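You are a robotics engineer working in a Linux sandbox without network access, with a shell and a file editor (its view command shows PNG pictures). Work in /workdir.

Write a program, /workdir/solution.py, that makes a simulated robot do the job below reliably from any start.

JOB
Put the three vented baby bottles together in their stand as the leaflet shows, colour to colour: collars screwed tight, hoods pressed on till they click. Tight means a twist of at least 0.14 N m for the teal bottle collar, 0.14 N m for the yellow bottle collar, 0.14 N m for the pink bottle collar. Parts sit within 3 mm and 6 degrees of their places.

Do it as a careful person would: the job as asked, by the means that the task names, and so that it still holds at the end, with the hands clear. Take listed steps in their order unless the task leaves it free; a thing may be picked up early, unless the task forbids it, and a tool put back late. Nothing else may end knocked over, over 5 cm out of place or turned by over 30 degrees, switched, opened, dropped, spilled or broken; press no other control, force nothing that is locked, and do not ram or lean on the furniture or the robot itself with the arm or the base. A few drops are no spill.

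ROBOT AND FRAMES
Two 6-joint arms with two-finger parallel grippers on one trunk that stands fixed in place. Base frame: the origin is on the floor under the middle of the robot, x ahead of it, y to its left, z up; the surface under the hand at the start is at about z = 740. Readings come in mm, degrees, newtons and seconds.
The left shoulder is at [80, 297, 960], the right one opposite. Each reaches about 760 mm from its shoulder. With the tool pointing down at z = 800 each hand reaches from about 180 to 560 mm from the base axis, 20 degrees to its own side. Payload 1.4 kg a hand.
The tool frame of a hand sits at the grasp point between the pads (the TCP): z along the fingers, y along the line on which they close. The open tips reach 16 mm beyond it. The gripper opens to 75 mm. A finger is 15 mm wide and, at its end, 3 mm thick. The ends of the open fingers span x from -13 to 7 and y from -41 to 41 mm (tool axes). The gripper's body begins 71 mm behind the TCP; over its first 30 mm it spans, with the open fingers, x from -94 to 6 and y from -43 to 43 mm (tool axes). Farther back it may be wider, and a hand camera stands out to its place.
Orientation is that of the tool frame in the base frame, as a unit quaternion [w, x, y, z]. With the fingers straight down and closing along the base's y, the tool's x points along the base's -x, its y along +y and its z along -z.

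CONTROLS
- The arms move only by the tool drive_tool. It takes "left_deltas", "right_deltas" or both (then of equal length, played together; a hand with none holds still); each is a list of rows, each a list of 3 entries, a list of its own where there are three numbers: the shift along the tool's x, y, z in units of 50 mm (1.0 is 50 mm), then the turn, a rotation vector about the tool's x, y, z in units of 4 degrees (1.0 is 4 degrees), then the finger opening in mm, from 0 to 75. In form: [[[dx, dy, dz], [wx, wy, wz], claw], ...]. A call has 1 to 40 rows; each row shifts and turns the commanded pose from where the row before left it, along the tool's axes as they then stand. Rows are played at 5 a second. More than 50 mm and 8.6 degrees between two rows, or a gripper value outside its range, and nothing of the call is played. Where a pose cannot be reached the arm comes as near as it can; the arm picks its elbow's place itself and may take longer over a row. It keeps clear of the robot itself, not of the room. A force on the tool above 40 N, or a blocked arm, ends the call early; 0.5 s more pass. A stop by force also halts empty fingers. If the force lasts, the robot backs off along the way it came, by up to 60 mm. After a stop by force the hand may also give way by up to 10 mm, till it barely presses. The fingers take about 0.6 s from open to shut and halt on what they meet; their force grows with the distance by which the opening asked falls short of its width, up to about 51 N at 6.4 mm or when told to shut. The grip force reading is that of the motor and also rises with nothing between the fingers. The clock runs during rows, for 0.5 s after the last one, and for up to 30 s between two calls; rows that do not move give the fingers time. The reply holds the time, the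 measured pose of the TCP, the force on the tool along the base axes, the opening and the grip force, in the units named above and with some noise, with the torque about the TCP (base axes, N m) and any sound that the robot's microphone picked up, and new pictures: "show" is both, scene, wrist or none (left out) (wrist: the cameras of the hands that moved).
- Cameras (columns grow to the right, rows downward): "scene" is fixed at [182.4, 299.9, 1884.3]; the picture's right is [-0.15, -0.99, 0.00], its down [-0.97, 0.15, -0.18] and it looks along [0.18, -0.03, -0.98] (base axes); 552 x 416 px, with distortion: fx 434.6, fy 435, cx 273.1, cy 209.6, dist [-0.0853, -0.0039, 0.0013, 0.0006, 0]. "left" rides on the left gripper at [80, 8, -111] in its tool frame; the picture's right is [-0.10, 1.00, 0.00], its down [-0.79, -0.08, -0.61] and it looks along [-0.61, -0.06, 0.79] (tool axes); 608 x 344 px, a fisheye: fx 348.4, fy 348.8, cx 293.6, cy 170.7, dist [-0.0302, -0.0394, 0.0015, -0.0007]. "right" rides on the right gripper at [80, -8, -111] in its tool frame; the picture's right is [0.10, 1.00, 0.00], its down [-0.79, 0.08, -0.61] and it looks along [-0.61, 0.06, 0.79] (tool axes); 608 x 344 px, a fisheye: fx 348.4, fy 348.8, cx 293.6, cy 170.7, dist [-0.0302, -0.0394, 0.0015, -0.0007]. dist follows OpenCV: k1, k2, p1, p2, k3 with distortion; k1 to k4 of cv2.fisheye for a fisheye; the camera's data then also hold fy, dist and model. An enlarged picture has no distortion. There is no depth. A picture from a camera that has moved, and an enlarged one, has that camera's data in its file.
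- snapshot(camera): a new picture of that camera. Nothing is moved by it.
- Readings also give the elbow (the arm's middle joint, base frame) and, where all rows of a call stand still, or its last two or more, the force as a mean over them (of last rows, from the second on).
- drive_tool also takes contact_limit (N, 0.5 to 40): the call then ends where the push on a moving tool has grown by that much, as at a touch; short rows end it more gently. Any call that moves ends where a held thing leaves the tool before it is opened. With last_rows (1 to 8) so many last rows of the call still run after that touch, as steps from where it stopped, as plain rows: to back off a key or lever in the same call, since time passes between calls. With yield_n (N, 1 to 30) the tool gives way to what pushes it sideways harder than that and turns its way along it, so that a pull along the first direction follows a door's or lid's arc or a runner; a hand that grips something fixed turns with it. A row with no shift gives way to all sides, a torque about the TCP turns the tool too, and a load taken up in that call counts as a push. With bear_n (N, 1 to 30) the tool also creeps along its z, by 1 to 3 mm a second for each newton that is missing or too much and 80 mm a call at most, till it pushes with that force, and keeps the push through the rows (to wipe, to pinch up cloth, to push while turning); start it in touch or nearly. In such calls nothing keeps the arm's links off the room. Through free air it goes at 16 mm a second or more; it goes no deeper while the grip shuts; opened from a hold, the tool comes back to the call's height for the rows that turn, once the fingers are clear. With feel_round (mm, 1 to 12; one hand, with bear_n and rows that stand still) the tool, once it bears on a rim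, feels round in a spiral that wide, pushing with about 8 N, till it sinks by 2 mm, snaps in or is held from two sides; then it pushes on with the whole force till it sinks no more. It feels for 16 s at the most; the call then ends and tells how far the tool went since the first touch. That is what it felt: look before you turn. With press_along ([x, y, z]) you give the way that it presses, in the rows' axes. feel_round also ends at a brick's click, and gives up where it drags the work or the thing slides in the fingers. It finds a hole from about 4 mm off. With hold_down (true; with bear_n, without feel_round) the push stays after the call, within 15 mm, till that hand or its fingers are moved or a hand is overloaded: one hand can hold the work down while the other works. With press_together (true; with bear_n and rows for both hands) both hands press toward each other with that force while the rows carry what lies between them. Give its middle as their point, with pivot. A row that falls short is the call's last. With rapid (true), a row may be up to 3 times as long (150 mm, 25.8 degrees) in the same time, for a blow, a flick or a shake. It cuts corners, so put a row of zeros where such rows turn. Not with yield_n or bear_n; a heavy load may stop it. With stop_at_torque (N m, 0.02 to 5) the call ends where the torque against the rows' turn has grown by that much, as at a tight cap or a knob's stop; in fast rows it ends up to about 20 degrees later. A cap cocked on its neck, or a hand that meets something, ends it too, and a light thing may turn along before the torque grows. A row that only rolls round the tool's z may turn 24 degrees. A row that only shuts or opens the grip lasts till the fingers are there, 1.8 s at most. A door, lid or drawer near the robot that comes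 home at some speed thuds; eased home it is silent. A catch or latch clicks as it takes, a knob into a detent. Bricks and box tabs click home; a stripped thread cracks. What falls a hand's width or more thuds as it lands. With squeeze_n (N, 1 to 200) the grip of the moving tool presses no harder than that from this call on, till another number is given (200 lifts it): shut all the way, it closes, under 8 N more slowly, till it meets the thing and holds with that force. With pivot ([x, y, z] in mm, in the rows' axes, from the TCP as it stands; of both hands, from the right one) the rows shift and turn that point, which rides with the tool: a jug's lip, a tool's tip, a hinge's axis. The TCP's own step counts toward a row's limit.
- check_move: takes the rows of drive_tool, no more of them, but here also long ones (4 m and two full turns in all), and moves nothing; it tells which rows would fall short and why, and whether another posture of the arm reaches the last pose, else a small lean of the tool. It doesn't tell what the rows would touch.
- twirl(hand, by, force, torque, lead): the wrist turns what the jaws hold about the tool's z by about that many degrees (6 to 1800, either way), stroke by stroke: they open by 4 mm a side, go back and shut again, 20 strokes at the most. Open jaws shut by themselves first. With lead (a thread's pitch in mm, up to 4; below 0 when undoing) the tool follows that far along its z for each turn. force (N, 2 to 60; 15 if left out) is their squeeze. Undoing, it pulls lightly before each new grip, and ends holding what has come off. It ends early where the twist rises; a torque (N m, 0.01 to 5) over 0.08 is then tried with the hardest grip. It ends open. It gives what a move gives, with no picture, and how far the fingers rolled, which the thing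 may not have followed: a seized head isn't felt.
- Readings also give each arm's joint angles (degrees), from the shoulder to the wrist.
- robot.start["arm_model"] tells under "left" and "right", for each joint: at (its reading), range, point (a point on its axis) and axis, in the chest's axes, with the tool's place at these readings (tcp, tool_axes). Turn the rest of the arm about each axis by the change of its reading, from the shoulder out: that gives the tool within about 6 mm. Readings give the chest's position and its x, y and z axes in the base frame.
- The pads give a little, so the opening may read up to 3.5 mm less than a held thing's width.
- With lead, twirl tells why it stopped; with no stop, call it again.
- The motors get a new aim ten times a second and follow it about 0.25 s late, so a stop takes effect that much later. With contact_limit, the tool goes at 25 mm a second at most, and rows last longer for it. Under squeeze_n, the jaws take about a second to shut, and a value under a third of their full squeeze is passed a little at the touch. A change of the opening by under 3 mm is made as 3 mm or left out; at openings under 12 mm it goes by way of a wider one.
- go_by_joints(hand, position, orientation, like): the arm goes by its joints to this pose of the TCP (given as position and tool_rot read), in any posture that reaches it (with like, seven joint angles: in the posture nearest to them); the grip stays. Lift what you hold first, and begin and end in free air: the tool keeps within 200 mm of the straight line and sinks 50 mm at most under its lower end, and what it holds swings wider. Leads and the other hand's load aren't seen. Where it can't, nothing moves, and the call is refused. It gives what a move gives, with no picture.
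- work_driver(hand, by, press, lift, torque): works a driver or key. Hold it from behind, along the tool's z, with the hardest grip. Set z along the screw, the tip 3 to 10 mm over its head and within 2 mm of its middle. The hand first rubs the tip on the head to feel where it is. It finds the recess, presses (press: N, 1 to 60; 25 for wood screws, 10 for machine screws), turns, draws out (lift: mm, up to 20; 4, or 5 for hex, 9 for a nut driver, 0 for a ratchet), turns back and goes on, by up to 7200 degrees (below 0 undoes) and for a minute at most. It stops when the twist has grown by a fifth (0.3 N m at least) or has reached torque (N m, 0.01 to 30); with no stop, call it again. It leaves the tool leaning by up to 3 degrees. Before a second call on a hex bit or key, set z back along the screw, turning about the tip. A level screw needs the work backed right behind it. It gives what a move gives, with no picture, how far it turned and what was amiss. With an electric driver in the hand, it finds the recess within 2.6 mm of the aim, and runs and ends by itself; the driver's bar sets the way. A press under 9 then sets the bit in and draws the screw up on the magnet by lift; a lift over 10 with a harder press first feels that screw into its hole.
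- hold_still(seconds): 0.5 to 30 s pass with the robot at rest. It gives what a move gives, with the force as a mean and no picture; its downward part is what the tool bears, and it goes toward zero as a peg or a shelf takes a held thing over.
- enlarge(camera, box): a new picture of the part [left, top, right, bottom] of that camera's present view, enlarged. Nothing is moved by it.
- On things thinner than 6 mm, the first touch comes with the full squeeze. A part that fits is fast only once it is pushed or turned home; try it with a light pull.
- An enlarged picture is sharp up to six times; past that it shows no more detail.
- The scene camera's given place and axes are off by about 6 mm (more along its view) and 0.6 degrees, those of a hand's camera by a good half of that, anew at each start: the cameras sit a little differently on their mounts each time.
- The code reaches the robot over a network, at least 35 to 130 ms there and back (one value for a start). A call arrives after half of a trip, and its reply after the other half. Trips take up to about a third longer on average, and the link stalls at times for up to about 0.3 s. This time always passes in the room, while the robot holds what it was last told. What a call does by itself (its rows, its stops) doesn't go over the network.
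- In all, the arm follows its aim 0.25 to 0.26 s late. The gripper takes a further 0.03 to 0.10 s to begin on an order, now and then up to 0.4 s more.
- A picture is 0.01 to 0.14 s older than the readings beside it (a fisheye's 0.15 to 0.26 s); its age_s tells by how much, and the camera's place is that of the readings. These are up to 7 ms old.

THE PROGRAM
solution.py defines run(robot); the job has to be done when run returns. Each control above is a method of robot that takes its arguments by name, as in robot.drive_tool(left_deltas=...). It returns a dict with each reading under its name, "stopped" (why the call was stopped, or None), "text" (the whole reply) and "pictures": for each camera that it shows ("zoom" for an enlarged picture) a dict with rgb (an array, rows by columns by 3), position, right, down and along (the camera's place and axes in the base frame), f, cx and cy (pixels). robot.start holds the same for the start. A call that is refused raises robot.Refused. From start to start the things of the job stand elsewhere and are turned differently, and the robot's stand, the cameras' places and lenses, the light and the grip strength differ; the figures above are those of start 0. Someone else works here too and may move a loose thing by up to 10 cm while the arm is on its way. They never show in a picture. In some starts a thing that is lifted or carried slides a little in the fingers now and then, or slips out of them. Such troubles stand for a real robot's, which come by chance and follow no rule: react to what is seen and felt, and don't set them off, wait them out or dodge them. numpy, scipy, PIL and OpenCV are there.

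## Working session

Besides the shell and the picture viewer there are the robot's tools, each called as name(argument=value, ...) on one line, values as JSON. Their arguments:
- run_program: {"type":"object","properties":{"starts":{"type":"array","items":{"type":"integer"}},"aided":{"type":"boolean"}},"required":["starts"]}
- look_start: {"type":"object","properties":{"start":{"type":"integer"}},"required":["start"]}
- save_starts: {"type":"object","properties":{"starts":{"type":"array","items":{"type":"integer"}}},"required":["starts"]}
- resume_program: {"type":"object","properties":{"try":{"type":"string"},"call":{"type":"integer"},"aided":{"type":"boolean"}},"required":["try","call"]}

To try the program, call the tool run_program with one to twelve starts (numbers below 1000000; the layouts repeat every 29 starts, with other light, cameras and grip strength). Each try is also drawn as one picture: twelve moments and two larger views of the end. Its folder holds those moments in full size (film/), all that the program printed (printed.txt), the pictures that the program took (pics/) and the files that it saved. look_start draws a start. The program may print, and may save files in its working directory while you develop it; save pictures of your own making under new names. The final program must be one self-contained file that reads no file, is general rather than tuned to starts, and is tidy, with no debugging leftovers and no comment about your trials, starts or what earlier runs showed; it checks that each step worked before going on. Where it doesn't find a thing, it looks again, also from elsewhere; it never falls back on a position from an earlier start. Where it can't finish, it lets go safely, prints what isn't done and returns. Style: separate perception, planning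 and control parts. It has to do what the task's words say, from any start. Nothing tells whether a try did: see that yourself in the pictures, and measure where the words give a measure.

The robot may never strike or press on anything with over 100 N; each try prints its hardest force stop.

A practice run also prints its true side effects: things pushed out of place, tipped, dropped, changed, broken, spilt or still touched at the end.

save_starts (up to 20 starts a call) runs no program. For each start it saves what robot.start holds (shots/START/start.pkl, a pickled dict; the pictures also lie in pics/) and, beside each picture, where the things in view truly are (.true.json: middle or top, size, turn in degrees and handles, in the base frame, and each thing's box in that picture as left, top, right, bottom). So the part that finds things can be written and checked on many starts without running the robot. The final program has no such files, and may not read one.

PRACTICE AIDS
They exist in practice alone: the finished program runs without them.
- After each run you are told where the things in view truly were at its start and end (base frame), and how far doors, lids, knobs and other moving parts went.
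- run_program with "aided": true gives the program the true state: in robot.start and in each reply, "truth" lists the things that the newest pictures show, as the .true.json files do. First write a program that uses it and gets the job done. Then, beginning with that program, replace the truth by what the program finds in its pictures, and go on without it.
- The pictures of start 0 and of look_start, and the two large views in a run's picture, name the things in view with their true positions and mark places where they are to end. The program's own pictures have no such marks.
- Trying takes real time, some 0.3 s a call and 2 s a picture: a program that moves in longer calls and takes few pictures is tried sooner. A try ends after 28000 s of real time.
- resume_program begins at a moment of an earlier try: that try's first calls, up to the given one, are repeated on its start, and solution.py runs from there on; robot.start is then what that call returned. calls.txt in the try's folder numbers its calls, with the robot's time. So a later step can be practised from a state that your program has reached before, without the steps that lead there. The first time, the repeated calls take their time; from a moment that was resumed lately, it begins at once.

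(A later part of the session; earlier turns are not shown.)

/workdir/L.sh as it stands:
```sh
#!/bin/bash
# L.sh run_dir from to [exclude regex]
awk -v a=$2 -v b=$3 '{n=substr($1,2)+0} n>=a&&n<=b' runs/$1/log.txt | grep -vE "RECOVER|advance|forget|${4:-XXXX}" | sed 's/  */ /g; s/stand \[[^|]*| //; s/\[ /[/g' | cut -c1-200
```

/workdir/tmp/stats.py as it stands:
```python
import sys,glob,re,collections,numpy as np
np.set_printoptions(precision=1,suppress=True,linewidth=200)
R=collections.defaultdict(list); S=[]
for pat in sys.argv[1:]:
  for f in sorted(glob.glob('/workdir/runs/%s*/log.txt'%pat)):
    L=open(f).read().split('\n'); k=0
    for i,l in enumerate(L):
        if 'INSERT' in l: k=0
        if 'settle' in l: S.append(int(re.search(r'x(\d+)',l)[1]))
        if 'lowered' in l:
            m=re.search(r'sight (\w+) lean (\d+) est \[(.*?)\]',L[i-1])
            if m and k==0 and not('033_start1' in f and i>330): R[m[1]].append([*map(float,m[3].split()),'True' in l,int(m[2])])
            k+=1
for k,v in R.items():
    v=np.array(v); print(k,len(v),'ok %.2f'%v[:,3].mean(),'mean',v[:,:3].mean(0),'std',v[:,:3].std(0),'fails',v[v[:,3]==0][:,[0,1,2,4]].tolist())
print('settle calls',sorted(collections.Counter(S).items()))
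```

```bash
cd /workdir && cat runs/040_start6/log.txt | head -5 | cut -c1-250; ./L.sh 040_start6 140 260 'sight|settle' | head -70; ls runs/040_start6/ck* | head -12
```

```text
#30 73s  SURVEY [] missing [] slabs [array([516., 429., 822.]), array([718.9, 150.5, 870. ])] shift [array([24.2,  4.9, -4.8]), array([-2.6,  4.8, -1.9])]
#30 73s  == advance bottle cpu 34
#30 73s  PICK Move(0 left teal bottle@[315.8 257.3 739.9] lean8 )
#37 95s   settle x1 step mm [ 0.4  0.5 -1. ]
#39 98s   gap 51.1 crept [-0.1 -0.4 -0. ]
#140 285s INSERT left yellow well@[332.3 49. 739.9]
#144 294s held q [89] d [-2.1 -0.3 -1. ] ang 1.4 
#152 309s held q [68 71 63 91 58] d [-7.5 -0.4 0.7] ang 10.7 
#152 309s lowered False F [-2. 1.3 4.3]
#161 324s held q [49 74 96 68 92] d [-12.2 -0.3 4.1] ang 13.9 
#161 324s lowered False F [-2.6 2.2 3.6]
#163 328s held q [78] d [1.8 0.1 -1.9] ang 1.1 
#166 333s held q [74 69 68 74 50] d [1. 0.2 -1.5] ang 0.6 
#166 333s locate yellow bottle q0.47 n160 d [-6.1 6. -0.2] 
#168 336s held q [77] d [-2. 0.1 -0.6] ang 3.1 
#168 336s lowered True F [-2.9 2.3 2.3]
#171 341s onseat vent q0.77 n90 d [0.2 -0.1 -0.3] ax [-1.5 1.1] 
#171 341s truth: tube [335 42 827] t0 z784.0 | bottle [334 43 802] t0 z748.0
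#171 341s PICK Move(0 left vent@[613. 416.2 740.1] lean28 )
#175 350s FORGOT vent@[613. 416.5 740.1] in inspect merit 15.8
#175 350s >>> Trying again: the vent is not where it was.
#178 356s SEARCH [vent]
#180 359s note vent@[624.2 413.5 740.2] (0.7227842807769775,)
#180 359s onseat vent q0.00 n0 d [0. 0. 0.] ax [0. 0.] FAILED
#182 366s FORGOT vent@[623.7 413.5 740.2] in discover merit 0.7
#182 366s note vent@[614.8 416.7 740. ] (0.8208959698677063,)
#182 366s onseat vent q0.00 n0 d [0. 0. 0.] ax [0. 0.] FAILED
#184 375s searched; missing []
#184 375s PICK Move(0 left vent@[614.8 418.3 739.9] lean28 )
#188 384s FORGOT vent@[614. 419.2 739.9] in inspect merit 1.8
#188 384s >>> Trying again: the vent is not where it was.
#191 389s SEARCH [vent]
#193 392s note vent@[607.9 418.7 739.7] (0.7825488448143005,)
#193 392s onseat vent q0.00 n0 d [0. 0. 0.] ax [0. 0.] FAILED
#195 399s FORGOT vent@[608.5 418.7 739.7] in discover merit 0.8
#195 399s note vent@[614.9 417.8 739.9] (0.8382941484451294,)
#195 399s onseat vent q0.00 n0 d [0. 0. 0.] ax [0. 0.] FAILED
#197 407s searched; missing []
#197 407s PICK Move(0 left vent@[615. 418.1 739.9] lean28 )
#201 417s FORGOT vent@[613.9 419.2 739.8] in inspect merit 1.8
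#201 417s >>> Trying again: the vent is not where it was.
#204 422s SEARCH [vent]
#206 425s note vent@[608.2 419.6 739.7] (0.7771967649459839,)
#206 425s onseat vent q0.00 n0 d [0. 0. 0.] ax [0. 0.] FAILED
#208 432s FORGOT vent@[608.5 419.5 739.7] in discover merit 0.8
#208 432s note vent@[614.1 419.1 740. ] (0.7931775450706482,)
#208 432s onseat vent q0.00 n0 d [0. 0. 0.] ax [0. 0.] FAILED
#210 440s searched; missing []
#210 440s PICK Move(0 left vent@[614.4 419. 739.9] lean28 )
#214 449s FORGOT vent@[613.7 419.6 739.9] in inspect merit 1.8
#214 449s >>> Trying again: the vent is not where it was.
#217 454s SEARCH [vent]
#219 458s note vent@[608. 419.7 739.8] (0.7982903718948364,)
#219 458s onseat vent q0.00 n0 d [0. 0. 0.] ax [0. 0.] FAILED
#221 464s FORGOT vent@[608.1 419.7 739.8] in discover merit 0.8
#221 464s note vent@[614.6 420. 740. ] (0.8088346719741821,)
#221 464s onseat vent q0.00 n0 d [0. 0. 0.] ax [0. 0.] FAILED
#223 473s searched; missing []
#223 473s PICK Move(0 left vent@[614.4 419.1 740. ] lean28 )
#227 482s FORGOT vent@[613.5 420. 740. ] in inspect merit 1.8
#227 482s >>> Trying again: the vent is not where it was.
#230 487s SEARCH [vent]
#232 490s note vent@[607.9 420. 739.9] (0.7909091114997864,)
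#232 490s onseat vent q0.00 n0 d [0. 0. 0.] ax [0. 0.] FAILED
#234 497s FORGOT vent@[607.9 420. 739.9] in discover merit 0.8
#234 497s note vent@[614.2 420.2 740. ] (0.799384593963623,)
#234 497s onseat vent q0.00 n0 d [0. 0. 0.] ax [0. 0.] FAILED
#236 505s searched; missing []
#236 505s PICK Move(0 left vent@[614.4 419.6 740. ] lean28 )
#240 514s FORGOT vent@[613.5 420.4 740. ] in inspect merit 1.8
#240 514s >>> Trying again: the vent is not where it was.
#243 519s SEARCH [vent]
#245 523s note vent@[608.1 420.4 739.9] (0.7422662377357483,)
#245 523s onseat vent q0.00 n0 d [0. 0. 0.] ax [0. 0.] FAILED
#247 530s FORGOT vent@[608.3 420.4 739.9] in discover merit 0.7
runs/040_start6/ck0030.pkl
runs/040_start6/ck0054.pkl
runs/040_start6/ck0078.pkl
runs/040_start6/ck0104.pkl
runs/040_start6/ck0130.pkl
runs/040_start6/ck0171.pkl
runs/040_start6/ck0178.pkl
runs/040_start6/ck0191.pkl
runs/040_start6/ck0204.pkl
runs/040_start6/ck0217.pkl
runs/040_start6/ck0230.pkl
runs/040_start6/ck0243.pkl
```

```bash
cd /workdir && cat src/a_geometry.py
```

```text
import collections
import contextlib
import copy
import functools
import itertools

import cv2
import numpy as np
from scipy.linalg import block_diag
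from scipy.spatial.transform import Rotation

# ======================================================================================
# Geometry: rotations and the arms' kinematics. Lengths are in mm, angles in radians.
# ======================================================================================

TABLE = 740.0
UP = np.array([0.0, 0.0, 1.0])
DEG = np.pi / 180
SIDES = {"left": -1, "right": 1}
POINTING_DOWN = np.diag([-1.0, 1.0, -1.0])
UPPER_ARM = 264.0
FOREARM = np.array([245.0, 0.0, 60.0])
WRIST_LINK = 74.0
WRIST_TO_TCP = np.array([44.0, 0.0, 166.3])
PINCH = np.array([1.5, 0.0, 11.0])
WIDEST = 75.0
JOINT_LOW = np.array([-110, -70, 27, -83, -80, -112]) * DEG
JOINT_HIGH = np.array([110, 110, 165, 84, 80, 112]) * DEG


def rot(axis, angle):
    """Rotation matrices about one of the three axes, for an angle or an array of angles."""
    i, j = (axis + 1) % 3, (axis + 2) % 3
    matrix = np.zeros(np.shape(angle) + (3, 3))
    matrix[..., axis, axis] = 1
    matrix[..., i, i] = matrix[..., j, j] = np.cos(angle)
    matrix[..., j, i] = np.sin(angle)
    matrix[..., i, j] = -matrix[..., j, i]
    return matrix


rot_x, rot_y, rot_z = (functools.partial(rot, axis) for axis in range(3))


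def turn(vector):
    """The rotation matrix of a rotation vector."""
    return cv2.Rodrigues(np.array(vector, float))[0]


def turn_of(matrix):
    """The rotation vector of a rotation matrix."""
    return Rotation.from_matrix(matrix).as_rotvec()


def unit(v):
    return v / (np.linalg.norm(v, axis=-1, keepdims=True) + 1e-12)


def swing(a, b):
    """The shortest rotation that takes direction a to direction b."""
    return turn(unit(np.cross(a, b) + [1e-9, 0, 0]) * angle_between(a, b))


def angle_between(a, b):
    return np.arctan2(np.linalg.norm(np.cross(a, b)), np.dot(a, b))


def heading(azimuth):
    return rot_z(azimuth)[..., 0]


def flat_distance(a, b):
    return float(np.hypot(a[0] - b[0], a[1] - b[1]))


def tool_axes(azimuth, lean):
    """The tool with its jaws closing level and its fingers leaning from plumb toward the azimuth."""
    return rot_z(azimuth) @ rot_y(-lean) @ POINTING_DOWN


def arm_base(side):
    return np.array([60.0, -300.0 * SIDES[side], 960.0])


def skeleton(side, q):
    """Shoulder, elbow, pitch joint, wrist point, TCP and tool axes of the ideal arm."""
    q = np.moveaxis(q, -1, 0)
    plane = rot_z(q[0])
    shoulder = arm_base(side) + plane[..., 0] * 20
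    elbow = shoulder + (plane @ rot_y(q[1]))[..., 2] * UPPER_ARM
    pitch_joint = elbow + plane @ rot_y(q[1] + q[2] - np.pi / 2) @ FOREARM
    link = plane @ rot_y(q[1] + q[2] + q[3] - np.pi)
    wrist = pitch_joint - link[..., 2] * WRIST_LINK
    axes = link @ rot_x(-q[4]) @ rot_z(-q[5]) @ POINTING_DOWN
    return shoulder, elbow, pitch_joint, wrist, wrist + axes @ WRIST_TO_TCP, axes


def forward(side, q):
    return skeleton(side, q)[4:]


def inverse(side, tcp, axes):
    """Joint angles of the ideal arm with its elbow up; not a number beyond its reach."""
    wrist = tcp - axes @ WRIST_TO_TCP - arm_base(side)
    azimuth = np.arctan2(wrist[..., 1], wrist[..., 0])
    hand = rot_z(-azimuth) @ axes @ POINTING_DOWN
    pitch, sway = np.arctan2(hand[..., 0, 2], hand[..., 2, 2]), np.arcsin(np.clip(hand[..., 1, 2], -1, 1))
    rolled = rot_x(sway) @ rot_y(-pitch) @ hand
    out = np.hypot(wrist[..., 0], wrist[..., 1]) + np.sin(pitch) * WRIST_LINK - 20
    up = wrist[..., 2] + np.cos(pitch) * WRIST_LINK
    cosine = (UPPER_ARM ** 2 + out ** 2 + up ** 2 - FOREARM @ FOREARM) / (2 * UPPER_ARM * np.hypot(out, up))
    shoulder = np.arctan2(out, up) - np.arccos(np.where(np.abs(cosine) < 1, cosine, np.nan))
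    forearm = np.arctan2(np.cos(shoulder) * UPPER_ARM - up, out - np.sin(shoulder) * UPPER_ARM)
    elbow = forearm + np.arctan2(FOREARM[2], FOREARM[0]) + np.pi / 2 - shoulder
    return np.stack([azimuth, shoulder, elbow, pitch + np.pi - shoulder - elbow, sway,
                     -np.arctan2(rolled[..., 1, 0], rolled[..., 0, 0])], -1)


def freedom(q):
    """How far the joint nearest to one of its limits is from it; negative where there are no such angles."""
    return np.nan_to_num(np.minimum(q - JOINT_LOW, JOINT_HIGH - q).min(-1), nan=-1)


def jacobian(side, q, point=None):
    """How a point riding with the tool (rows 0-2) and the tool's turn (rows 3-5) follow the joints."""
    shoulder, elbow, pitch_joint, wrist, tcp, axes = skeleton(side, q)
    across = rot_z(q[0])[:, 1]
    sway_axis = -(rot_z(q[0]) @ rot_y(q[1] + q[2] + q[3] - np.pi))[:, 0]
    joint_axes = np.array([UP, across, across, across, sway_axis, axes[:, 2]])
    pivots = np.array([arm_base(side), shoulder, elbow, pitch_joint, wrist, wrist])
    return np.vstack([np.cross(joint_axes, (tcp if point is None else point) - pivots).T, joint_axes.T])


def weight_torques(side, q):
    """Roughly the torque (N m) with which the arm's own weight loads each joint."""
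    shoulder, elbow, pitch_joint, wrist, _, axes = skeleton(side, q)
    masses = np.array([1.5, 1.0, 0.45, 1.1])
    centres = np.stack([(shoulder + elbow) / 2, (elbow + pitch_joint) / 2, wrist, wrist + 70 * axes[..., 2]], -2)
    plane, torques = rot_z(q[..., 0]), np.zeros(q.shape)
    for k, pivot in enumerate((shoulder, elbow, pitch_joint)):
        torques[..., k + 1] = ((centres[..., k:, :] - pivot[..., None, :]) @ plane)[..., 0] @ masses[k:]
    torques[..., 4] = -70 * masses[3] * np.sin(q[..., 4]) * np.cos(q[..., 1:4].sum(-1) - np.pi)
    return torques * 9.81e-3


class ArmModel:
    """Where an arm and its camera truly are for given motor readings.

    The errors: 6 joint offsets, 4 flexes under weight, 6 plays, the base's shift (3) and tilt (2),
    and the camera mount's shift (3) and turn (3).
    """

    OFFSET, FLEX, PLAY = slice(0, 6), slice(6, 10), slice(10, 16)
    SHIFT, TILT, MOUNT = slice(16, 19), slice(19, 21), slice(21, 27)
    EXPECTED = np.r_[np.zeros(6), np.array([0, 0, 0.25, 1.4]) * DEG,
                     np.array([0.11, 0.08, 0.02, 0.04, 0.18, 0.07]) * DEG, 0, 0, 0, 0, -0.8 * DEG, np.zeros(6)]
    SPREAD = np.r_[np.array([1.5, 1.5, 1.5, 3, 3, 3, 0.06, 0.1, 0.4, 0.8]) * DEG, np.full(6, 0.06 * DEG),
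                   12, 12, 5, 0.7 * DEG, 0.7 * DEG, 4, 3, 4, np.full(3, 0.4 * DEG)]

    def __init__(self, side, errors=None):
        self.side = side
        self.errors = self.EXPECTED.copy() if errors is None else errors
        s = SIDES[side]
        u, _, v = np.linalg.svd(np.array([[0.098 * s, 0.995, 0], [-0.787, 0.078 * s, -0.612],
                                          [-0.609, 0.06 * s, 0.791]]).T)
        self.nominal_mount = np.array([80.5, -8.0 * s, -111.0]), u @ v

    def bend(self, q, slack):
        e = self.errors
        return e[self.OFFSET] + np.r_[0, e[self.FLEX], 0] * weight_torques(self.side, q) - e[self.PLAY] * slack

    def mount(self):
        e = self.errors[self.MOUNT]
        return self.nominal_mount[0] + e[:3], turn(e[3:]) @ self.nominal_mount[1]

    def tool(self, q, slack=0):
        tcp, axes = forward(self.side, q + self.bend(q, slack))
        base, tilt = arm_base(self.side), turn(np.r_[self.errors[self.TILT], 0])
        return base + self.errors[self.SHIFT] + (tcp - base) @ tilt.T, tilt @ axes

    def camera(self, q, slack=0):
        (tcp, axes), (place, view) = self.tool(q, slack), self.mount()
        return tcp + axes @ place, axes @ view

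    def joints(self, tcp, axes, slack=0):
        """The readings at which the tool truly has this pose."""
        base, tilt = arm_base(self.side), turn(np.r_[self.errors[self.TILT], 0])
        q = inverse(self.side, base + (tcp - base - self.errors[self.SHIFT]) @ tilt, tilt.T @ axes)
        return q - self.bend(q - self.errors[self.OFFSET], slack)
```

```bash
cd /workdir && cat src/g_control.py
```

```text
# ======================================================================================
# Control, part 1: two soft arms with friction in their joints.
# ======================================================================================

class Rig:
    """The link to the robot: keeps both arms' readings up to date and notes what is heard."""

    def __init__(self, robot, models):
        self.robot, self.heard = robot, ""
        self.arms = {side: Arm(self, models[side], robot.start) for side in SIDES}

    def drive(self, arm, rows, **options):
        try:
            reply = self.robot.drive_tool(**{arm.side + "_deltas": rows}, **options)
        except self.robot.Refused as refusal:
            raise Setback("a move was refused") from refusal
        self.heard += " ".join(line for line in reply["text"].splitlines() if line.startswith("heard"))
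        for each in self.arms.values():
            each.read(reply)
        if reply["stopped"] or "out of reach" in reply["text"]:
            self.aim_anew(reply)
            raise Setback(reply["stopped"] or "the arm can't get there")

    def aim_anew(self, reply):
        """After a call that has ended early, the rows go on from where the hands are."""
        for side, arm in self.arms.items():
            if reply["stopped"] or f"{side} hand out of reach" in reply["text"]:
                arm.aim = forward(side, arm.q)
            if f"{side} hand out of reach" in reply["text"]:
                with contextlib.suppress(self.robot.Refused):
                    arm.read(self.robot.go_by_joints(hand=side, position=reply[side + "_position"],
                                                     orientation=reply[side + "_tool_rot"]))


class Arm:
    """Drives one arm in joint space. Each joint's aim leads the joint by what its friction takes."""

    STIFFNESS = np.array([80.0, 80.0, 80.0, 10.0, 10.0, 10.0])
    FRICTION = np.array([0.45, 0.55, 0.98, 1.14, 0.95, 0.9]) * DEG
    FRICTION_BY_LOAD = np.array([0, 0.12, 0, 0.11, 0, 0]) * DEG
    SAG = np.array([0, -0.32, -0.15, -0.03, 0, 0]) * DEG
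    LAG = np.array([0, 0, 0, 0.09, 0.09, 0.09])
    LEAST_STEP = np.array([0.03, 0.03, 0.03, 0.06, 0.08, 0.15]) * DEG
    PLAY = 0.12 * DEG
    SCATTER = np.array([0.1, 0.17, 0.25, 0.25, 0.2, 0.15]) * DEG
    DRIFT = np.r_[np.full(3, 0.45), np.full(3, 0.06 * DEG)]
    FINE = [0, 1, 3]
    RUN_UP = np.array([0.45, -1.2, 0, -1.0, 0, 0]) * DEG

    def __init__(self, rig, model, readings):
        self.rig, self.side, self.model = rig, model.side, model
        self.read(readings)
        self.aim, self.claw = forward(self.side, self.q), self.gap
        self.slack, self.held, self.taken = np.zeros(6), None, None

    def read(self, reply):
        side, s = self.side, SIDES[self.side]
        j = reply[side + "_joint angles"]
        q = np.array([s * j[0], j[1], j[3], j[4], s * (j[5] - 90), s * j[6]]) * DEG
        shifts = jacobian(side, q)[:3]
        missing = np.array(reply[side + "_position"]) - forward(side, q)[0]
        self.q = q + shifts.T @ np.linalg.solve(shifts @ shifts.T + np.eye(3) * (0.2 / (0.03 * DEG)) ** 2, missing)
        self.gap = float(np.clip(reply[side + "_finger_gap"], 0, WIDEST))
        self.force = np.array(reply[side + "_wrist_force"])
        self.moment = np.array(reply[side + "_moment"])

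    def pose(self):
        return self.model.tool(self.q, self.slack)

    def where(self, spot):
        """Where a spot that rides with the tool is."""
        tcp, axes = self.pose()
        return tcp + axes @ spot

    def play(self, aims):
        """Sends joint aims as rows of tool steps, one aim to a row unless the step is too long."""
        rows, poses = [], []
        tcp, axes = self.aim
        for goal, goal_axes in zip(*forward(self.side, np.array(aims))):
            shift, spin = goal - tcp, turn_of(axes.T @ goal_axes)
            parts = int(max(np.linalg.norm(shift) / 49, np.linalg.norm(spin) / (8.5 * DEG))) + 1
            for _ in range(parts):
                rows.append([(axes.T @ shift / parts / 50).tolist(), (spin / parts / (4 * DEG)).tolist(), self.claw])
                tcp, axes = tcp + shift / parts, axes @ turn(spin / parts)
                poses.append((tcp, axes))
        for first in range(0, len(rows), 40):
            self.rig.drive(self, rows[first:first + 40])
            self.aim = poses[first:first + 40][-1]

    def follow(self, path, push=0.0, free=False):
        """Takes the joints along a path, a point to a row: through free air, or pushing down with some force."""
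        if (freedom(np.array(path)) < min(freedom(self.q), 0) - 2 * DEG).any():
            raise Setback("the way leads out of reach")
        aims, leads, start, at, way = [], [], self.q, self.q, np.zeros(6)
        for q, force in zip(path, np.broadcast_to(push, len(path))):
            going = np.abs(q - at) > self.LEAST_STEP
            way, step = np.where(going, np.sign(q - at), way), np.where(going, q - at, 0)
            at, self.slack = at + step, np.clip(self.slack + step / self.PLAY, -1, 1)
            tcp, axes = forward(self.side, q)
            load = jacobian(self.side, q, tcp + axes @ PINCH)[2] * -force / 1000
            aims.append(at + self.SAG + load / self.STIFFNESS)
            leads.append(way * (self.FRICTION + self.FRICTION_BY_LOAD * np.abs(weight_torques(self.side, q))))
        speeds = np.gradient(np.array([self.q, *path, path[-1]]), 0.2, axis=0)[1:-1]
        self.play([*(np.array(aims) + leads + speeds * self.LAG), *(aims[-1] + k * leads[-1] for k in (1, 0.5))])
        if free:
            self.trim(path[-1], (way != 0) | (np.abs(self.q - start) > self.SCATTER))

    def trim(self, goal, moved):
        """The pose that the rows add up to drifts from the one reckoned here; what the joints miss by tells how far."""
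        rates = (np.linalg.inv(jacobian(self.side, self.q)) * self.DRIFT / self.SCATTER[:, None])[moved]
        misses = np.clip((self.q - goal) / self.SCATTER, -3.5, 3.5)[moved]
        drift = self.DRIFT * np.linalg.solve(rates.T @ rates + np.eye(6), rates.T @ misses)
        self.aim = self.aim[0] + drift[:3], turn(drift[3:]) @ self.aim[1]

    def travel(self, path, pace=34.0, **manner):
        """Goes along a fine path of joint angles at about pace mm to a row, starting and ending gently."""
        path = np.array([self.q, *path])
        tcps, axes = forward(self.side, path)
        turns = np.arccos(np.clip(((axes[1:] * axes[:-1]).sum((1, 2)) - 1) / 2, -1, 1))
        steps = np.max([np.linalg.norm(np.diff(tcps, axis=0), axis=1) / pace, turns / (6 * DEG),
                        np.abs(np.diff(path[:, 1:4], axis=0)).max(1) / (5 * DEG)], axis=0)
        lengths = np.r_[0, np.cumsum(np.nan_to_num(steps))]
        count = int(lengths[-1] + 4)
        speed = np.minimum(np.minimum(np.arange(count) + 1, (count - np.arange(count)) ** 2 / 5), 3)
        marks = lengths[-1] * np.cumsum(speed) / speed.sum()
        self.follow(np.array([np.interp(marks, lengths, angles) for angles in path.T]).T, **manner)

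    def glide(self, tcp, axes, pace=12.0):
        """Takes the pinch point along a straight line; where it must, the tool leans outward to stay within reach."""
        start, start_axes = self.where(PINCH), self.pose()[1]
        share = np.linspace(0, 1, 9)[1:, None]
        turns = Rotation.from_rotvec(share * turn_of(axes @ start_axes.T)).as_matrix() @ start_axes
        leans = Rotation.from_rotvec(np.arange(20)[:, None] * -DEG * rot_z(self.q[0])[:, 1]).as_matrix()[:, None] @ turns
        slack = np.clip(self.slack + np.nan_to_num(self.model.joints(tcp, axes) - self.q) / self.PLAY, -1, 1)
        q = self.model.joints(start + (tcp + axes @ PINCH - start) * share - leans @ PINCH, leans, slack)
        self.travel(q[(freedom(q) > DEG).argmax(0), np.arange(len(share))], pace)

    def fine_step(self, spot, goal):
        """The turns of base, shoulder and pitch joint that take a spot of the tool to a goal, and their levers."""
        step, levers = np.zeros((2, 6))
        for _ in range(3):
            tcp, axes = self.model.tool(self.q + step, self.slack)
            rates = jacobian(self.side, self.q + step, forward(self.side, self.q + step)[0] + axes @ spot)[:3, self.FINE]
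            step[self.FINE] += np.linalg.solve(rates, goal - tcp - axes @ spot)
            levers[self.FINE] = np.linalg.norm(rates, axis=0)
        return step, levers

    def settle(self, spot, goal, across, height=np.inf):
        """Repeats a short run-up with each joint that friction has left off its mark; tells whether any was.

        With no tolerance in height the shoulder stays, so that sinking is all that is left to do.
        """
        steer = np.zeros(6)
        for attempt in range(8):
            step, levers = self.fine_step(spot, goal)
            off = np.abs(step) * levers > [across, height, 1, across, 1, 1]
            if not off.any():
                break
            steer += 0.3 * step * off * (attempt > 0)
            play = (-np.sign(self.RUN_UP) - self.slack) * self.model.errors[ArmModel.PLAY]
            stroke = np.outer((0.7, 1, 1, 0.6, 0.3, 0.1, 0), self.RUN_UP)
            self.follow(self.q + off * (step + play + steer + stroke), free=True)
        return attempt > 0

    def sink(self, spot, height):
        """Lowers a spot of the tool to a height by the shoulder alone, which keeps it on a known arc."""
        step = np.zeros(6)
        step[1] = (height - self.where(spot)[2]) / jacobian(self.side, self.q, self.where(spot))[2, 1]
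        self.follow([self.q + k * step for k in (0.25, 0.5, 0.7, 0.85, 0.95, 1)])

    def orbit(self, centre, axis, angle, push=0.0, advance=0.0, start=None):
        """Turns the hand clockwise round an axis through its pinch point, from its present axes or from start."""
        share = np.linspace(0, 1, int(abs(angle) / (5 * DEG)) + 2)[1:, None]
        axes = Rotation.from_rotvec(-share * angle * axis).as_matrix() @ (self.pose()[1] if start is None else start)
        self.travel(self.model.joints(centre - share * advance * axis - axes @ PINCH, axes), push=push)

    def grip(self, opening, squeeze=None):
        self.claw = float(min(opening, WIDEST))
        self.rig.drive(self, [[[0, 0, 0], [0, 0, 0], self.claw]] * 2, **({"squeeze_n": squeeze} if squeeze else {}))
```

```bash
cd /workdir && ./L.sh 040_start6 30 171 'settle|held q|gap' | head -70; python3 tmp/stats.py 040 | tail -30
```

```text
#30 73s SURVEY [] missing [] slabs [array([516., 429., 822.]), array([718.9, 150.5, 870. ])] shift [array([24.2, 4.9, -4.8]), array([-2.6, 4.8, -1.9])]
#30 73s PICK Move(0 left teal bottle@[315.8 257.3 739.9] lean8 )
#40 100s INSERT left teal well@[341.1 128.5 740. ]
#44 106s sight bottle lean 8 est [-1.8 -1.8 38.4] tilt [-0.2 0.4] q92
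#46 108s sight bottle lean 8 est [0.7 -0.5 31.8] tilt [-0.3 0.1] q92
#48 111s sight bottle lean 8 est [4.9 0.1 32. ] tilt [-1.1 0.1] q93
#51 116s sight bottle lean 8 est [-0.1 -0. 0. ] tilt [-0. -0.1] q89
#51 116s lowered True F [-0.3 0.4 5.3]
#54 121s locate teal well q0.81 n31 d [2.6 -3.8 -0.2] 
#54 121s onseat teal bottle q0.83 n135 d [-0.5 0.4 0.3] ax [0. 0.1] 
#54 121s truth: bottle [342 122 802] t0 z748.0
#54 121s PICK Move(0 left yellow bottle@[328.5 357.3 740. ] lean8 )
#64 141s INSERT left yellow well@[332.6 48.8 740. ]
#68 150s sight bottle lean 8 est [0.1 1.2 38.2] tilt [0. -0.3] q90
#70 152s sight bottle lean 8 est [-0.6 0.3 31.4] tilt [-0. 0.2] q88
#72 155s sight bottle lean 8 est [4.3 2.2 31.5] tilt [-0.8 -0.2] q91
#75 160s sight bottle lean 8 est [-0.4 0.7 0.3] tilt [0.2 -0.1] q88
#75 160s lowered True F [0.5 -0.2 4.8]
#78 165s onseat yellow bottle q0.78 n139 d [0.6 0.4 0.2] ax [-0. 0.4] 
#78 165s truth: bottle [334 43 802] t0 z748.0
#78 165s PICK Move(0 left pink bottle@[457.9 240. 739.8] lean8 )
#89 186s INSERT left pink well@[324.3 -30.6 739.9]
#93 196s sight bottle lean 7 est [-0.8 -0.1 38.1] tilt [-0.2 0.1] q91
#95 198s sight bottle lean 7 est [-1.5 0.2 31.1] tilt [0. 0.] q89
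#98 203s sight bottle lean 7 est [4.2 1. 31. ] tilt [-1. -0.2] q90
#101 208s sight bottle lean 7 est [0.3 -0.1 -0.9] tilt [0. -0.1] q85
#101 208s lowered True F [1.5 -0.1 3.5]
#104 213s onseat pink bottle q0.88 n140 d [-0.5 0.6 0.9] ax [0.1 0.3] 
#104 213s truth: bottle [324 -37 802] t0 z748.0
#104 213s PICK Move(0 left vent@[370.7 480.4 740.1] lean15 )
#115 238s INSERT left teal well@[340.8 128.5 740. ]
#119 245s sight vent lean 13 est [0.1 1.4 87.1] tilt [-1.5 -0.3] ERR [0.5 0.1 0.6] truetilt 1 q92
#121 249s sight vent lean 15 est [0.5 0.4 15.2] tilt [1.4 -0.1] ERR [-0.9 -0.1 0.7] truetilt 1 q89
#124 255s sight vent lean 15 est [4. -1. 15.7] tilt [0.7 -0.2] ERR [-1.3 -0.7 1.2] truetilt 0 q92
#127 260s sight vent lean 11 est [0.1 -0.7 0.3] tilt [-0.2 0.3] ERR [-0.6 -1.3 -0.2] truetilt 0 q86
#127 260s lowered True F [-1.6 1.9 1. ]
#130 265s locate teal bottle q0.63 n110 d [0.2 -0.2 0.9] 
#130 265s onseat vent q0.77 n75 d [0.1 -0.8 -0.9] ax [-1. 2.1] 
#130 265s truth: bottle [342 122 802] t0 z748.0 | tube [342 121 827] t0 z784.0
#130 265s PICK Move(0 left vent@[553.5 266.6 740. ] lean15 )
#135 273s locate vent q0.75 n108 d [2.7 -1.1 0.7] 
#140 285s INSERT left yellow well@[332.3 49. 739.9]
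#144 294s sight vent lean 13 est [3.3 -2. 88.7] tilt [-1.5 0.3] ERR [-1. -0.1 2.2] truetilt 0 q90
#146 298s sight vent lean 14 est [1.4 -1.2 13.7] tilt [1.4 -0.4] ERR [-2.7 -0.3 2.2] truetilt 1 q94
#148 301s sight vent lean 14 est [3. 0.7 13.9] tilt [1.1 -0.4] ERR [-2.4 0.2 2.4] truetilt 1 q93
#152 309s sight vent lean 4 est [0.9 -0.2 4.4] tilt [-7.9 -0. ] ERR [-3.5 0.5 1.2] truetilt 9 q92
#152 309s lowered False F [-2. 1.3 4.3]
#154 312s sight vent lean 3 est [0.9 -0.6 12.5] tilt [-1. 0.4] ERR [-2.2 -0. 3. ] truetilt 2 q97
#159 322s sight vent lean 3 est [2.2 -0.1 12.9] tilt [-1.4 0.2] ERR [-2.9 -0.2 3.4] truetilt 2 q95
#161 324s sight vent lean 11 est [4.8 -0.1 0.2] tilt [-13.5 -0.3] ERR [2. 0.1 -1.6] truetilt 11 q97
#161 324s lowered False F [-2.6 2.2 3.6]
#163 328s sight vent lean 10 est [0.5 -0.1 15.5] tilt [0.8 0.4] ERR [0.1 -0.2 0. ] truetilt 2 q78
#166 333s locate yellow bottle q0.47 n160 d [-6.1 6. -0.2] 
#166 333s sight vent lean 10 est [3.8 0.1 15.9] tilt [0.5 -0.1] ERR [-0.6 0.1 2.4] truetilt 2 q75
#168 336s sight vent lean 13 est [-0.1 -0. 1. ] tilt [-0.1 -0.4] ERR [-1.5 0.1 1.5] truetilt 0 q77
#168 336s lowered True F [-2.9 2.3 2.3]
#171 341s onseat vent q0.77 n90 d [0.2 -0.1 -0.3] ax [-1.5 1.1] 
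#171 341s truth: tube [335 42 827] t0 z784.0 | bottle [334 43 802] t0 z748.0
#171 341s PICK Move(0 left vent@[613. 416.2 740.1] lean28 )
bottle 24 ok 1.00 mean [ 0.2 -0.1  0.3] std [0.6 0.5 0.4] fails []
vent 25 ok 0.92 mean [-0.3 -0.1  0.6] std [0.5 0.4 1.1] fails [[-0.6, -0.4, 3.7, 65.0], [0.9, -0.2, 4.4, 4.0]]
teat 21 ok 0.95 mean [-0.1  0.1  2.1] std [0.6 0.4 1.2] fails [[-0.6, -0.3, 0.4, 32.0]]
collar 21 ok 0.81 mean [0.3 0.  1.3] std [1.3 0.4 3.3] fails [[1.5, 0.6, 9.2, 24.0], [-0.1, -0.2, 3.9, 14.0], [5.7, 0.3, 11.0, 52.0], [0.3, -0.8, 5.7, 52.0]]
capped 21 ok 1.00 mean [-1.  -0.1  0.2] std [0.9 0.6 0.5] fails []
hood 21 ok 0.90 mean [-0.4 -0.  -0.2] std [1.  0.4 1.7] fails [[1.4, 0.9, 4.4, 41.0], [-3.7, -1.0, 1.3, 7.0]]
settle calls [(1, 161), (2, 70), (3, 37), (4, 18), (5, 9), (6, 5), (7, 5), (8, 7)]
```

```bash
cd /workdir && cat src/b_vision.py
```

```text
# ======================================================================================
# Perception, part 1: pictures, the shapes of the parts, and fitting the one to the other.
# ======================================================================================

class View:
    """A picture and the pose of the camera that took it."""

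    def __init__(self, picture):
        self.rgb = picture["rgb"]
        self.size = np.array(self.rgb.shape[1::-1])
        self.focal = np.array([picture["f"], picture.get("fy", picture["f"])])
        self.centre = np.array([picture["cx"], picture["cy"]])
        self.lens, self.distortion = picture.get("model"), picture.get("dist")
        self.eye = np.array(picture["position"], float)
        u, _, v = np.linalg.svd(np.array([picture["right"], picture["down"], picture["along"]]).T)
        self.axes = u @ v
        self.lab = cv2.cvtColor(self.rgb.astype(np.float32) / 255, cv2.COLOR_RGB2Lab)
        self.hidden = np.zeros(self.rgb.shape[:2], np.float32)
        self._slopes = self._palette = None

    def project(self, points):
        return self.project_own((np.asarray(points, float) - self.eye) @ self.axes)

    def project_own(self, points):
        """Pixels of points given in the camera's own axes."""
        xy = points[..., :2] / np.maximum(points[..., 2:], 1e-3)
        r2, k = (xy ** 2).sum(-1, keepdims=True), self.distortion
        if self.lens == "fisheye":
            r = np.sqrt(r2) + 1e-9
            t = np.minimum(np.arctan(r), 1.25)
            xy = xy / r * t * (1 + t ** 2 * (k[0] + t ** 2 * (k[1] + t ** 2 * (k[2] + t ** 2 * k[3]))))
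        elif self.lens == "radial":
            r2, x, y = np.minimum(r2, 1.5), xy[..., :1], xy[..., 1:]
            xy = xy * (1 + r2 * (k[0] + r2 * (k[1] + r2 * k[4]))) + np.concatenate(
                [2 * k[2] * x * y + k[3] * (r2 + 2 * x * x), k[2] * (r2 + 2 * y * y) + 2 * k[3] * x * y], -1)
        return xy * self.focal + self.centre

    def shift(self, step):
        self.eye, self.axes = self.eye + step[:3], turn(step[3:]) @ self.axes

    def shows(self, pixels, margin=0):
        return ((pixels >= margin) & (pixels <= self.size - 1 - margin)).all(-1)

    def clear(self, pixels, margin=0):
        """Whether these pixels are in the picture and not covered by the robot."""
        return self.shows(pixels, margin) & (sample(self.hidden, pixels) < 0.1)

    def pixel_size(self, point):
        return np.linalg.norm(point - self.eye) / self.focal[0]

    def pull(self, points, normals):
        """How far each point's pixel moves along its normal for 1 mm along the three axes."""
        moved = self.project(points[:, None] + 0.01 * np.eye(3)) - self.project(points)[:, None]
        return np.einsum("nij,nj->ni", moved, normals) / 0.01

    def leverage(self, edges):
        """How far each edge's pixel moves across the edge for a shift and a turn of the camera."""
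        pull = self.pull(edges.points, edges.across)
        return -np.hstack([pull, np.cross(edges.points - self.eye, pull)])

    def slopes(self):
        if self._slopes is None:
            smooth = cv2.GaussianBlur(self.lab, (0, 0), 1.2)
            self._slopes = cv2.Sobel(smooth, cv2.CV_32F, 1, 0) / 8, cv2.Sobel(smooth, cv2.CV_32F, 0, 1) / 8
        return self._slopes

    def palette(self):
        self._palette = self._palette or Palette(self)
        return self._palette

    def hide(self, corners, margin):
        """Marks the convex body with these corners as covering the picture."""
        between = np.linspace(0, 1, 5)[:, None, None, None]
        points = (corners[:, None] * between + corners[None] * (1 - between)).reshape(-1, 3)
        points = points[(points - self.eye) @ self.axes[:, 2] > 10]
        if len(points):
            hull = cv2.convexHull(np.clip(self.project(points), -3000, 3000).astype(np.int32))
            cv2.fillConvexPoly(self.hidden, hull, 1.0)
            cv2.polylines(self.hidden, [hull], True, 1.0, 2 * margin + 1)


def sample(image, pixels):
    """The image's values at pixels of any array shape."""
    flat = np.asarray(pixels, np.float32).reshape(-1, 2)
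    padded = np.zeros((len(flat) // 1024 + 1, 1024, 2), np.float32)
    padded.reshape(-1, 2)[:len(flat)] = flat
    values = cv2.remap(image, padded, None, cv2.INTER_LINEAR, borderMode=cv2.BORDER_REPLICATE)
    return values.reshape((-1,) + image.shape[2:])[:len(flat)].reshape(pixels.shape[:-1] + image.shape[2:])


INNER, SMOOTH, CREASE = -1, 0, 1


class Shape:
    """A solid of revolution. Its profile runs (radius, height, kind of corner) out, up and in again."""

    def __init__(self, profile):
        profile = np.array(profile, float)
        self.corners, self.kinds = profile[:, :2], profile[:, 2]
        self.radius, self.height = self.corners.max(0)
        self.sides = np.roll(self.corners, -1, 0) - self.corners
        self.normals = unit(self.sides[:, ::-1] * [1, -1])
        section = np.zeros((int(self.height * 4) + 12, int(self.radius * 4) + 12), np.uint8)
        cv2.fillPoly(section, [np.round((self.corners * 4 + [0, 4]) * 16).astype(np.int32)], 1, shift=4)
        self.section = cv2.erode(section, np.ones((3, 3), np.uint8), borderType=cv2.BORDER_REPLICATE) > 0

    def contains(self, points):
        column = (np.hypot(points[..., 0], points[..., 1]) * 4 + 0.5).astype(int)
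        row = (points[..., 2] * 4 + 4.5).astype(int)
        return self.section[np.clip(row, 0, len(self.section) - 1), np.minimum(column, self.section.shape[1] - 1)]

    def edges(self, eye, spacing):
        """Points, tangents and normals of the edges that face the eye, and which of them are outline."""
        away, bearing = np.hypot(eye[0], eye[1]) + 1e-9, np.arctan2(eye[1], eye[0])
        rows = []
        for i, (r, h) in enumerate(self.corners):
            if self.kinds[i] == INNER:
                continue
            count = max(8, int(2 * np.pi * r / spacing))
            angles = (np.arange(count) + 0.5) * 2 * np.pi / count
            below, above = (n[0] * (away * np.cos(angles) - r) + n[1] * (eye[2] - h) > 0
                            for n in (self.normals[i - 1], self.normals[i]))
            keep = (below ^ above) | (below & above & (self.kinds[i] == CREASE))
            normal = unit(self.normals[i - 1] + self.normals[i])
            rows += [(r, h, a, *normal, 0, 1, 0, outline) for a, outline in zip(angles[keep], (below ^ above)[keep])]
            normal, side = self.normals[i], self.sides[i]
            if self.kinds[(i + 1) % len(self.kinds)] != INNER and normal[0] > 0.05:
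                cosine = (normal[0] * r - normal[1] * (eye[2] - h)) / (normal[0] * away)
                count = int(np.linalg.norm(side) / spacing + 0.7) if abs(cosine) < 1 else 0
                rows += [(*(self.corners[i] + side * (k + 0.5) / count), sign * np.arccos(cosine), *normal,
                          side[0], 0, side[1], 1) for k in range(count) for sign in (-1, 1)]
        r, h, angle, normal_out, normal_up, along_out, along_round, along_up, outline = np.array(rows).T[..., None]
        out = np.hstack([np.cos(angle + bearing), np.sin(angle + bearing), 0 * angle])
        tangents = unit(along_out * out + along_round * np.cross(UP, out) + along_up * UP)
        return r * out + h * UP, tangents, normal_out * out + normal_up * UP, outline[:, 0] > 0


SHAPES = {
    "well": Shape([(0, 0, INNER), (31, 0, INNER), (31, 7, CREASE), (31, 31.2, CREASE), (30.2, 32, SMOOTH),
                   (28.2, 32, SMOOTH), (26.8, 30, CREASE), (26.8, 8, CREASE), (0, 8, INNER)]),
    "bottle": Shape([(0, 0, INNER), (23.1, 0, SMOOTH), (26, 2.8, SMOOTH), (26.05, 74, CREASE), (26.1, 79.5, CREASE),
                     (23.8, 87.1, SMOOTH), (19.4, 92.1, SMOOTH), (19.8, 96.2, SMOOTH), (20, 105, SMOOTH),
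                     (19.4, 108, CREASE), (17, 108, CREASE), (17, 92, INNER), (24, 80, INNER), (24, 3, INNER),
                     (0, 3, INNER)]),
    "vent": Shape([(0, 0, INNER), (3.9, 0, SMOOTH), (4, 67, CREASE), (14.6, 67, SMOOTH), (16.4, 69, SMOOTH),
                   (16.4, 72, CREASE), (19, 72, SMOOTH), (19, 74, CREASE), (13, 74, SMOOTH), (13, 76.5, CREASE),
                   (12, 77.5, SMOOTH), (7, 77.5, SMOOTH), (7, 85.9, CREASE), (6, 87, SMOOTH), (0, 87, INNER)]),
    "teat": Shape([(0, 0, INNER), (19.1, 0, SMOOTH), (19.1, 2, CREASE), (15.2, 2, CREASE), (15.4, 12, SMOOTH),
                   (13.7, 19.1, SMOOTH), (8, 25.2, SMOOTH), (5, 29.9, SMOOTH), (5.7, 35.7, SMOOTH),
                   (4.6, 38.4, SMOOTH), (3.5, 39.8, SMOOTH), (0, 40, INNER)]),
    "collar": Shape([(21, 0, INNER), (24.6, 0, SMOOTH), (24.6, 13.8, CREASE), (22.6, 13.8, SMOOTH),
                     (22.6, 18.8, CREASE), (21.3, 20, SMOOTH), (16, 20.1, CREASE), (16, 17, INNER), (21, 17, INNER)]),
    "capped": Shape([(0, 0, INNER), (23.1, 0, SMOOTH), (26, 2.8, SMOOTH), (26.05, 74, CREASE), (26.1, 79.5, CREASE),
                     (23.8, 87.1, SMOOTH), (19.4, 92.1, SMOOTH), (19.8, 96, SMOOTH), (24.6, 96, CREASE),
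                     (24.6, 109.8, CREASE), (22.6, 109.8, SMOOTH), (22.6, 114.8, CREASE), (21.3, 116, SMOOTH),
                     (15.3, 116, CREASE), (15.4, 122, SMOOTH), (13.7, 129.1, SMOOTH), (8, 135.2, SMOOTH),
                     (5, 139.9, SMOOTH), (5.7, 145.7, SMOOTH), (3.5, 149.8, SMOOTH), (0, 150, INNER)]),
    "hood": Shape([(0, 0, INNER), (25.2, 0, SMOOTH), (25.1, 21.7, SMOOTH), (23.5, 32, SMOOTH), (18.5, 40.3, SMOOTH),
                   (11.1, 44.4, SMOOTH), (0, 45, INNER)]),
}


class Body:
    """A part with its place: the middle of its foot and the direction of its axis.

    A well also has a stack: the parts that are in it, placed relative to its foot.
    """

    def __init__(self, kind, colour, foot, axis=UP, stack=()):
        self.kind, self.colour, self.shape, self.stack = kind, colour, SHAPES[kind], stack
        self.foot, self.axis = np.array(foot, float), np.array(axis, float)

    def __repr__(self):
        return f"{self.colour} {self.kind}" if self.colour else self.kind

    def at(self, height):
        return self.foot + self.axis * height

    def middle(self):
        return self.at(self.shape.height / 2)

    def axes(self):
        return swing(UP, self.axis)

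    def moved(self, foot, axis=None):
        return Body(self.kind, self.colour, foot, self.axis if axis is None else axis, self.stack)

    def carried(self, origin, axes):
        """This body, given in a frame, in the coordinates in which that frame is given."""
        return self.moved(origin + axes @ self.foot, axes @ self.axis)

    def within(self, origin, axes):
        return self.moved((self.foot - origin) @ axes, self.axis @ axes)

    def contents(self):
        return [part.moved(self.foot + part.foot) for part in self.stack]

    def points(self, spacing):
        """Points all over the surface."""
        outer = self.shape.corners[self.shape.kinds != INNER]
        profile = np.vstack([np.linspace(a, b, int(np.linalg.norm(b - a) / spacing) + 1, endpoint=False)
                             for a, b in zip(outer, outer[1:])] + [outer[-1:]])
        out = heading(np.linspace(0, 2 * np.pi, int(2 * np.pi * self.shape.radius / spacing), endpoint=False))
        return self.foot + (profile[:, :1, None] * out + profile[:, 1:, None] * UP).reshape(-1, 3) @ self.axes().T

    def screens(self, points, eye):
        """Which of the points this body hides from the eye."""
        rays, to_middle = unit(eye - points), self.middle() - points
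        bound = np.hypot(self.shape.radius, self.shape.height / 2)
        nearest = (to_middle * rays).sum(1)
        crossing = ((to_middle ** 2).sum(1) - nearest ** 2 < bound ** 2) & (nearest > -bound)
        if crossing.any():
            steps, axes = nearest[crossing, None] + np.arange(-bound, bound), self.axes()
            trail = ((points[crossing] - self.foot) @ axes)[:, None] + steps[..., None] * (rays[crossing] @ axes)[:, None]
            crossing[crossing] = (self.shape.contains(trail) & (steps > 0.5)).any(1)
        return crossing


class Edges:
    """Points on edges in space, with their pixels and their directions in a view."""

    def __init__(self, view, points, tangents, outward, outline):
        self.points, self.outline = points, outline
        self.pixels = view.project(points)
        self.along = unit(view.project(points + 0.1 * tangents) - self.pixels)
        across = self.along[:, ::-1] * [1, -1]
        flipped = ((view.project(points + 0.1 * outward) - self.pixels) * across).sum(1) < 0
        self.across = np.where(flipped[:, None], -across, across)

    @staticmethod
    def of(view, body, others=(), spacing=4.0, unscreened=False, squash=np.eye(3)):
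        """The edges of a body that a view can show, some pixels apart; squash is how a grip deforms it."""
        axes = body.axes()
        points, tangents, outward, outline = body.shape.edges((view.eye - body.foot) @ axes,
                                                              spacing * view.pixel_size(body.middle()))
        points, tangents, outward = points @ axes.T, tangents @ axes.T @ squash, outward @ axes.T
        probes, points = body.foot + points + 0.3 * outward, body.foot + points @ squash
        seen = unscreened | view.clear(view.project(points), 3) & ((points - view.eye) @ view.axes[:, 2] > 20)
        for screen in (body, *body.contents(), *others):
            seen[seen] = ~screen.screens(probes[seen], view.eye)
        return Edges(view, points[seen], tangents[seen], outward[seen], outline[seen])

    def __len__(self):
        return len(self.points)

    def only(self, chosen):
        part = copy.copy(self)
        vars(part).update({name: values[chosen] for name, values in vars(self).items()})
        return part

    @staticmethod
    def joined(parts):
        whole = copy.copy(parts[0])
        vars(whole).update({name: np.concatenate([vars(part)[name] for part in parts]) for name in vars(whole)})
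        return whole

    def match(self, view, reach):
        """For each point, how far off the picture's edge lies (pixels) and how plain that edge is (0 to 1)."""
        steps = np.arange(-reach - 1.5, reach + 1.51, 0.5)
        lines = self.pixels[:, None] + steps[:, None] * self.across[:, None]
        colours = sum(sample(view.lab, lines + k * self.along[:, None]) for k in (-1, 0, 1)) / 3
        slope, steps = np.linalg.norm(colours[:, 4:] - colours[:, :-4], axis=2), steps[2:-2]
        peaks = (slope[:, 1:-1] >= slope[:, :-2]) & (slope[:, 1:-1] > slope[:, 2:])
        merit = peaks * np.sqrt(slope[:, 1:-1]) * np.exp(-0.5 * (steps[1:-1] / reach) ** 2)
        best, each = merit.argmax(1) + 1, np.arange(len(self))
        before, peak, after = slope[each, best - 1], slope[each, best], slope[each, best + 1]
        offsets = steps[best] + 0.25 * (before - after) / np.minimum(before - 2 * peak + after, -1e-6)
        return np.clip(offsets, -reach, reach), np.clip((peak - 2.5) / 8, 0, 1) * (merit.max(1) > 0)

    def evidence(self, view, pixels):
        """The mean strength (0 to 1) of the picture's edges across these edges, were they at these pixels."""
        slope_x, slope_y = (sample(s, pixels) for s in view.slopes())
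        across = np.linalg.norm(slope_x * self.across[:, :1] + slope_y * self.across[:, 1:], axis=-1)
        along = np.linalg.norm(slope_x * self.along[:, :1] + slope_y * self.along[:, 1:], axis=-1)
        weights = np.where(self.outline, 1.0, 0.5)
        return (np.clip(across - along, 0, 4) * view.clear(pixels)) @ weights / (4 * weights.sum())


def robust_step(design, offsets, weights, scale, prior, prior_pull):
    """One outlier-proof least-squares step; returns it and the information that the data gave."""
    step = np.zeros(design.shape[1])
    for _ in range(4):
        trusted = weights / (1 + ((offsets - design @ step) / scale) ** 2)
        information = design.T @ (design * trusted[:, None])
        step = np.linalg.solve(information + prior, design.T @ (trusted * offsets) + prior @ prior_pull)
    return step, information


class Fit:
    """A body fitted to a view. quality is the share of its outline that the picture bears out."""

    def __init__(self, view, guess, others=(), spread=(3, 3, 3), sway=0.0, reaches=(5, 3, 2, 1.5), pivot=None,
                 squash=np.eye(3)):
        self.body, self.quality, self.count, self.shown = guess.moved(guess.foot), 0.0, 0, 0.0
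        prior, total = np.diag(1 / np.r_[spread, np.full(3, max(sway, 1e-5))] ** 2), np.zeros(6)
        pivot = guess.shape.height / 2 if pivot is None else pivot
        for reach in reaches:
            edges = Edges.of(view, self.body, others, squash=squash)
            if edges.outline.sum() < 8:
                return
            offsets, weights = edges.match(view, reach)
            pull, centre = view.pull(edges.points, edges.across), self.body.at(pivot)
            design = np.hstack([pull, np.cross(edges.points - centre, pull)])
            step, self.information = robust_step(design, offsets, weights * np.where(edges.outline, 1, 0.4),
                                                 reach / 3, prior, -total)
            total += step
            axis = turn(step[3:]) @ self.body.axis
            self.body = guess.moved(centre + step[:3] - axis * pivot, axis)
        agrees = (np.abs(offsets - design @ step) < 0.8) * np.minimum(2 * weights, 1)
        self.count, self.quality = int(edges.outline.sum()), float(agrees[edges.outline].mean())
        self.shown = self.count / Edges.of(view, self.body, unscreened=True).outline.sum()

    def scatter(self, view):
        """The covariance of the fitted middle: what the edges leave open plus what the shape may be off."""
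        ray = self.body.middle() - view.eye
        return (np.linalg.inv(self.information[:3, :3] + 1e-3 * np.eye(3)) / self.quality ** 2
                + np.outer(ray, ray) * 0.008 ** 2 + np.eye(3) * (0.15 + 0.3 * view.pixel_size(view.eye + ray)) ** 2)


def mosaic(tiles):
    """One picture put together from enlarged pictures of the same camera."""
    f = min(tile["f"] for tile in tiles)
    corners = np.array([(np.array(corner) - [tile["cx"], tile["cy"]]) * f / tile["f"] for tile in tiles
                        for corner in ((0, 0), tile["rgb"].shape[1::-1])])
    centre, size = -corners.min(0), np.ptp(corners, axis=0).astype(int)
    rgb = np.zeros((size[1], size[0], 3), np.uint8)
    for tile in tiles:
        scale = f / tile["f"]
        warp = np.c_[np.eye(2) * scale, centre - np.array([tile["cx"], tile["cy"]]) * scale]
        cv2.warpAffine(tile["rgb"], warp, tuple(size), rgb, cv2.INTER_LINEAR, cv2.BORDER_TRANSPARENT)
    return dict(tiles[0], rgb=rgb, f=f, cx=centre[0], cy=centre[1])


FINGER_OUTLINE = np.array([(7, 23.8, -50.9), (6.8, 16.6, -32.7), (6.9, 10.1, -17.7), (6.6, 7.5, -10.4),
                           (6.7, 2.9, 15.3), (7, 1.8, 15.9), (6, 0, 16.1), (-4.3, 0, 15.9), (-17.6, 0, 1),
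                           (-37.4, 1.4, -20.7)])
FINGER_PIECES = [np.array(corners, float) for corners in (
    [(7, 0, 16), (7, 2.8, 16), (-4.3, 0, 16), (7, 7.5, -10), (-27, 0, -10), (7, 0, -10)],
    [(7, 7.5, -10), (-27, 0, -10), (7, 0, -10), (7, 27, -56), (7, 0, -56), (-66, 0, -50)],
    [(8, 28, -54), (8, -50, -62), (-92, -50, -62), (-92, 28, -54), (8, 28, -90), (8, -50, -90)])]


def hide_fingers(view, tcp, axes, gap):
    for side in (-1, 1):
        for piece in FINGER_PIECES:
            view.hide(tcp + ((piece + [0, gap / 2, 0]) * [1, side, 1]) @ axes.T, 3)


def fit_mount(view, gap):
    """Moves a view that is posed in its tool's frame until the open fingers fit; returns the information gained."""
    sides = [(a + (b - a) * t, b - a) for a, b in zip(FINGER_OUTLINE, FINGER_OUTLINE[1:])
             for t in np.arange(0.8, np.linalg.norm(b - a), 1.6) / np.linalg.norm(b - a)]
    points, tangents = np.array(sides).transpose(1, 0, 2) + [[[0, gap / 2, 0]], [[0, 0, 0]]]
    points, tangents = np.vstack([points, points * [1, -1, 1]]), unit(np.vstack([tangents, tangents * [1, -1, 1]]))
    prior, total = np.diag(1 / ArmModel.SPREAD[ArmModel.MOUNT] ** 2), np.zeros(6)
    for reach in (20, 14, 10, 6, 4, 2, 2):
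        edges = Edges(view, points, tangents, tangents, np.ones(len(points), bool))
        offsets, weights = edges.match(view, reach)
        step, information = robust_step(view.leverage(edges), offsets, weights * view.shows(edges.pixels, 3),
                                        reach / 3, prior, -total)
        view.shift(step)
        total += step
    return information
```

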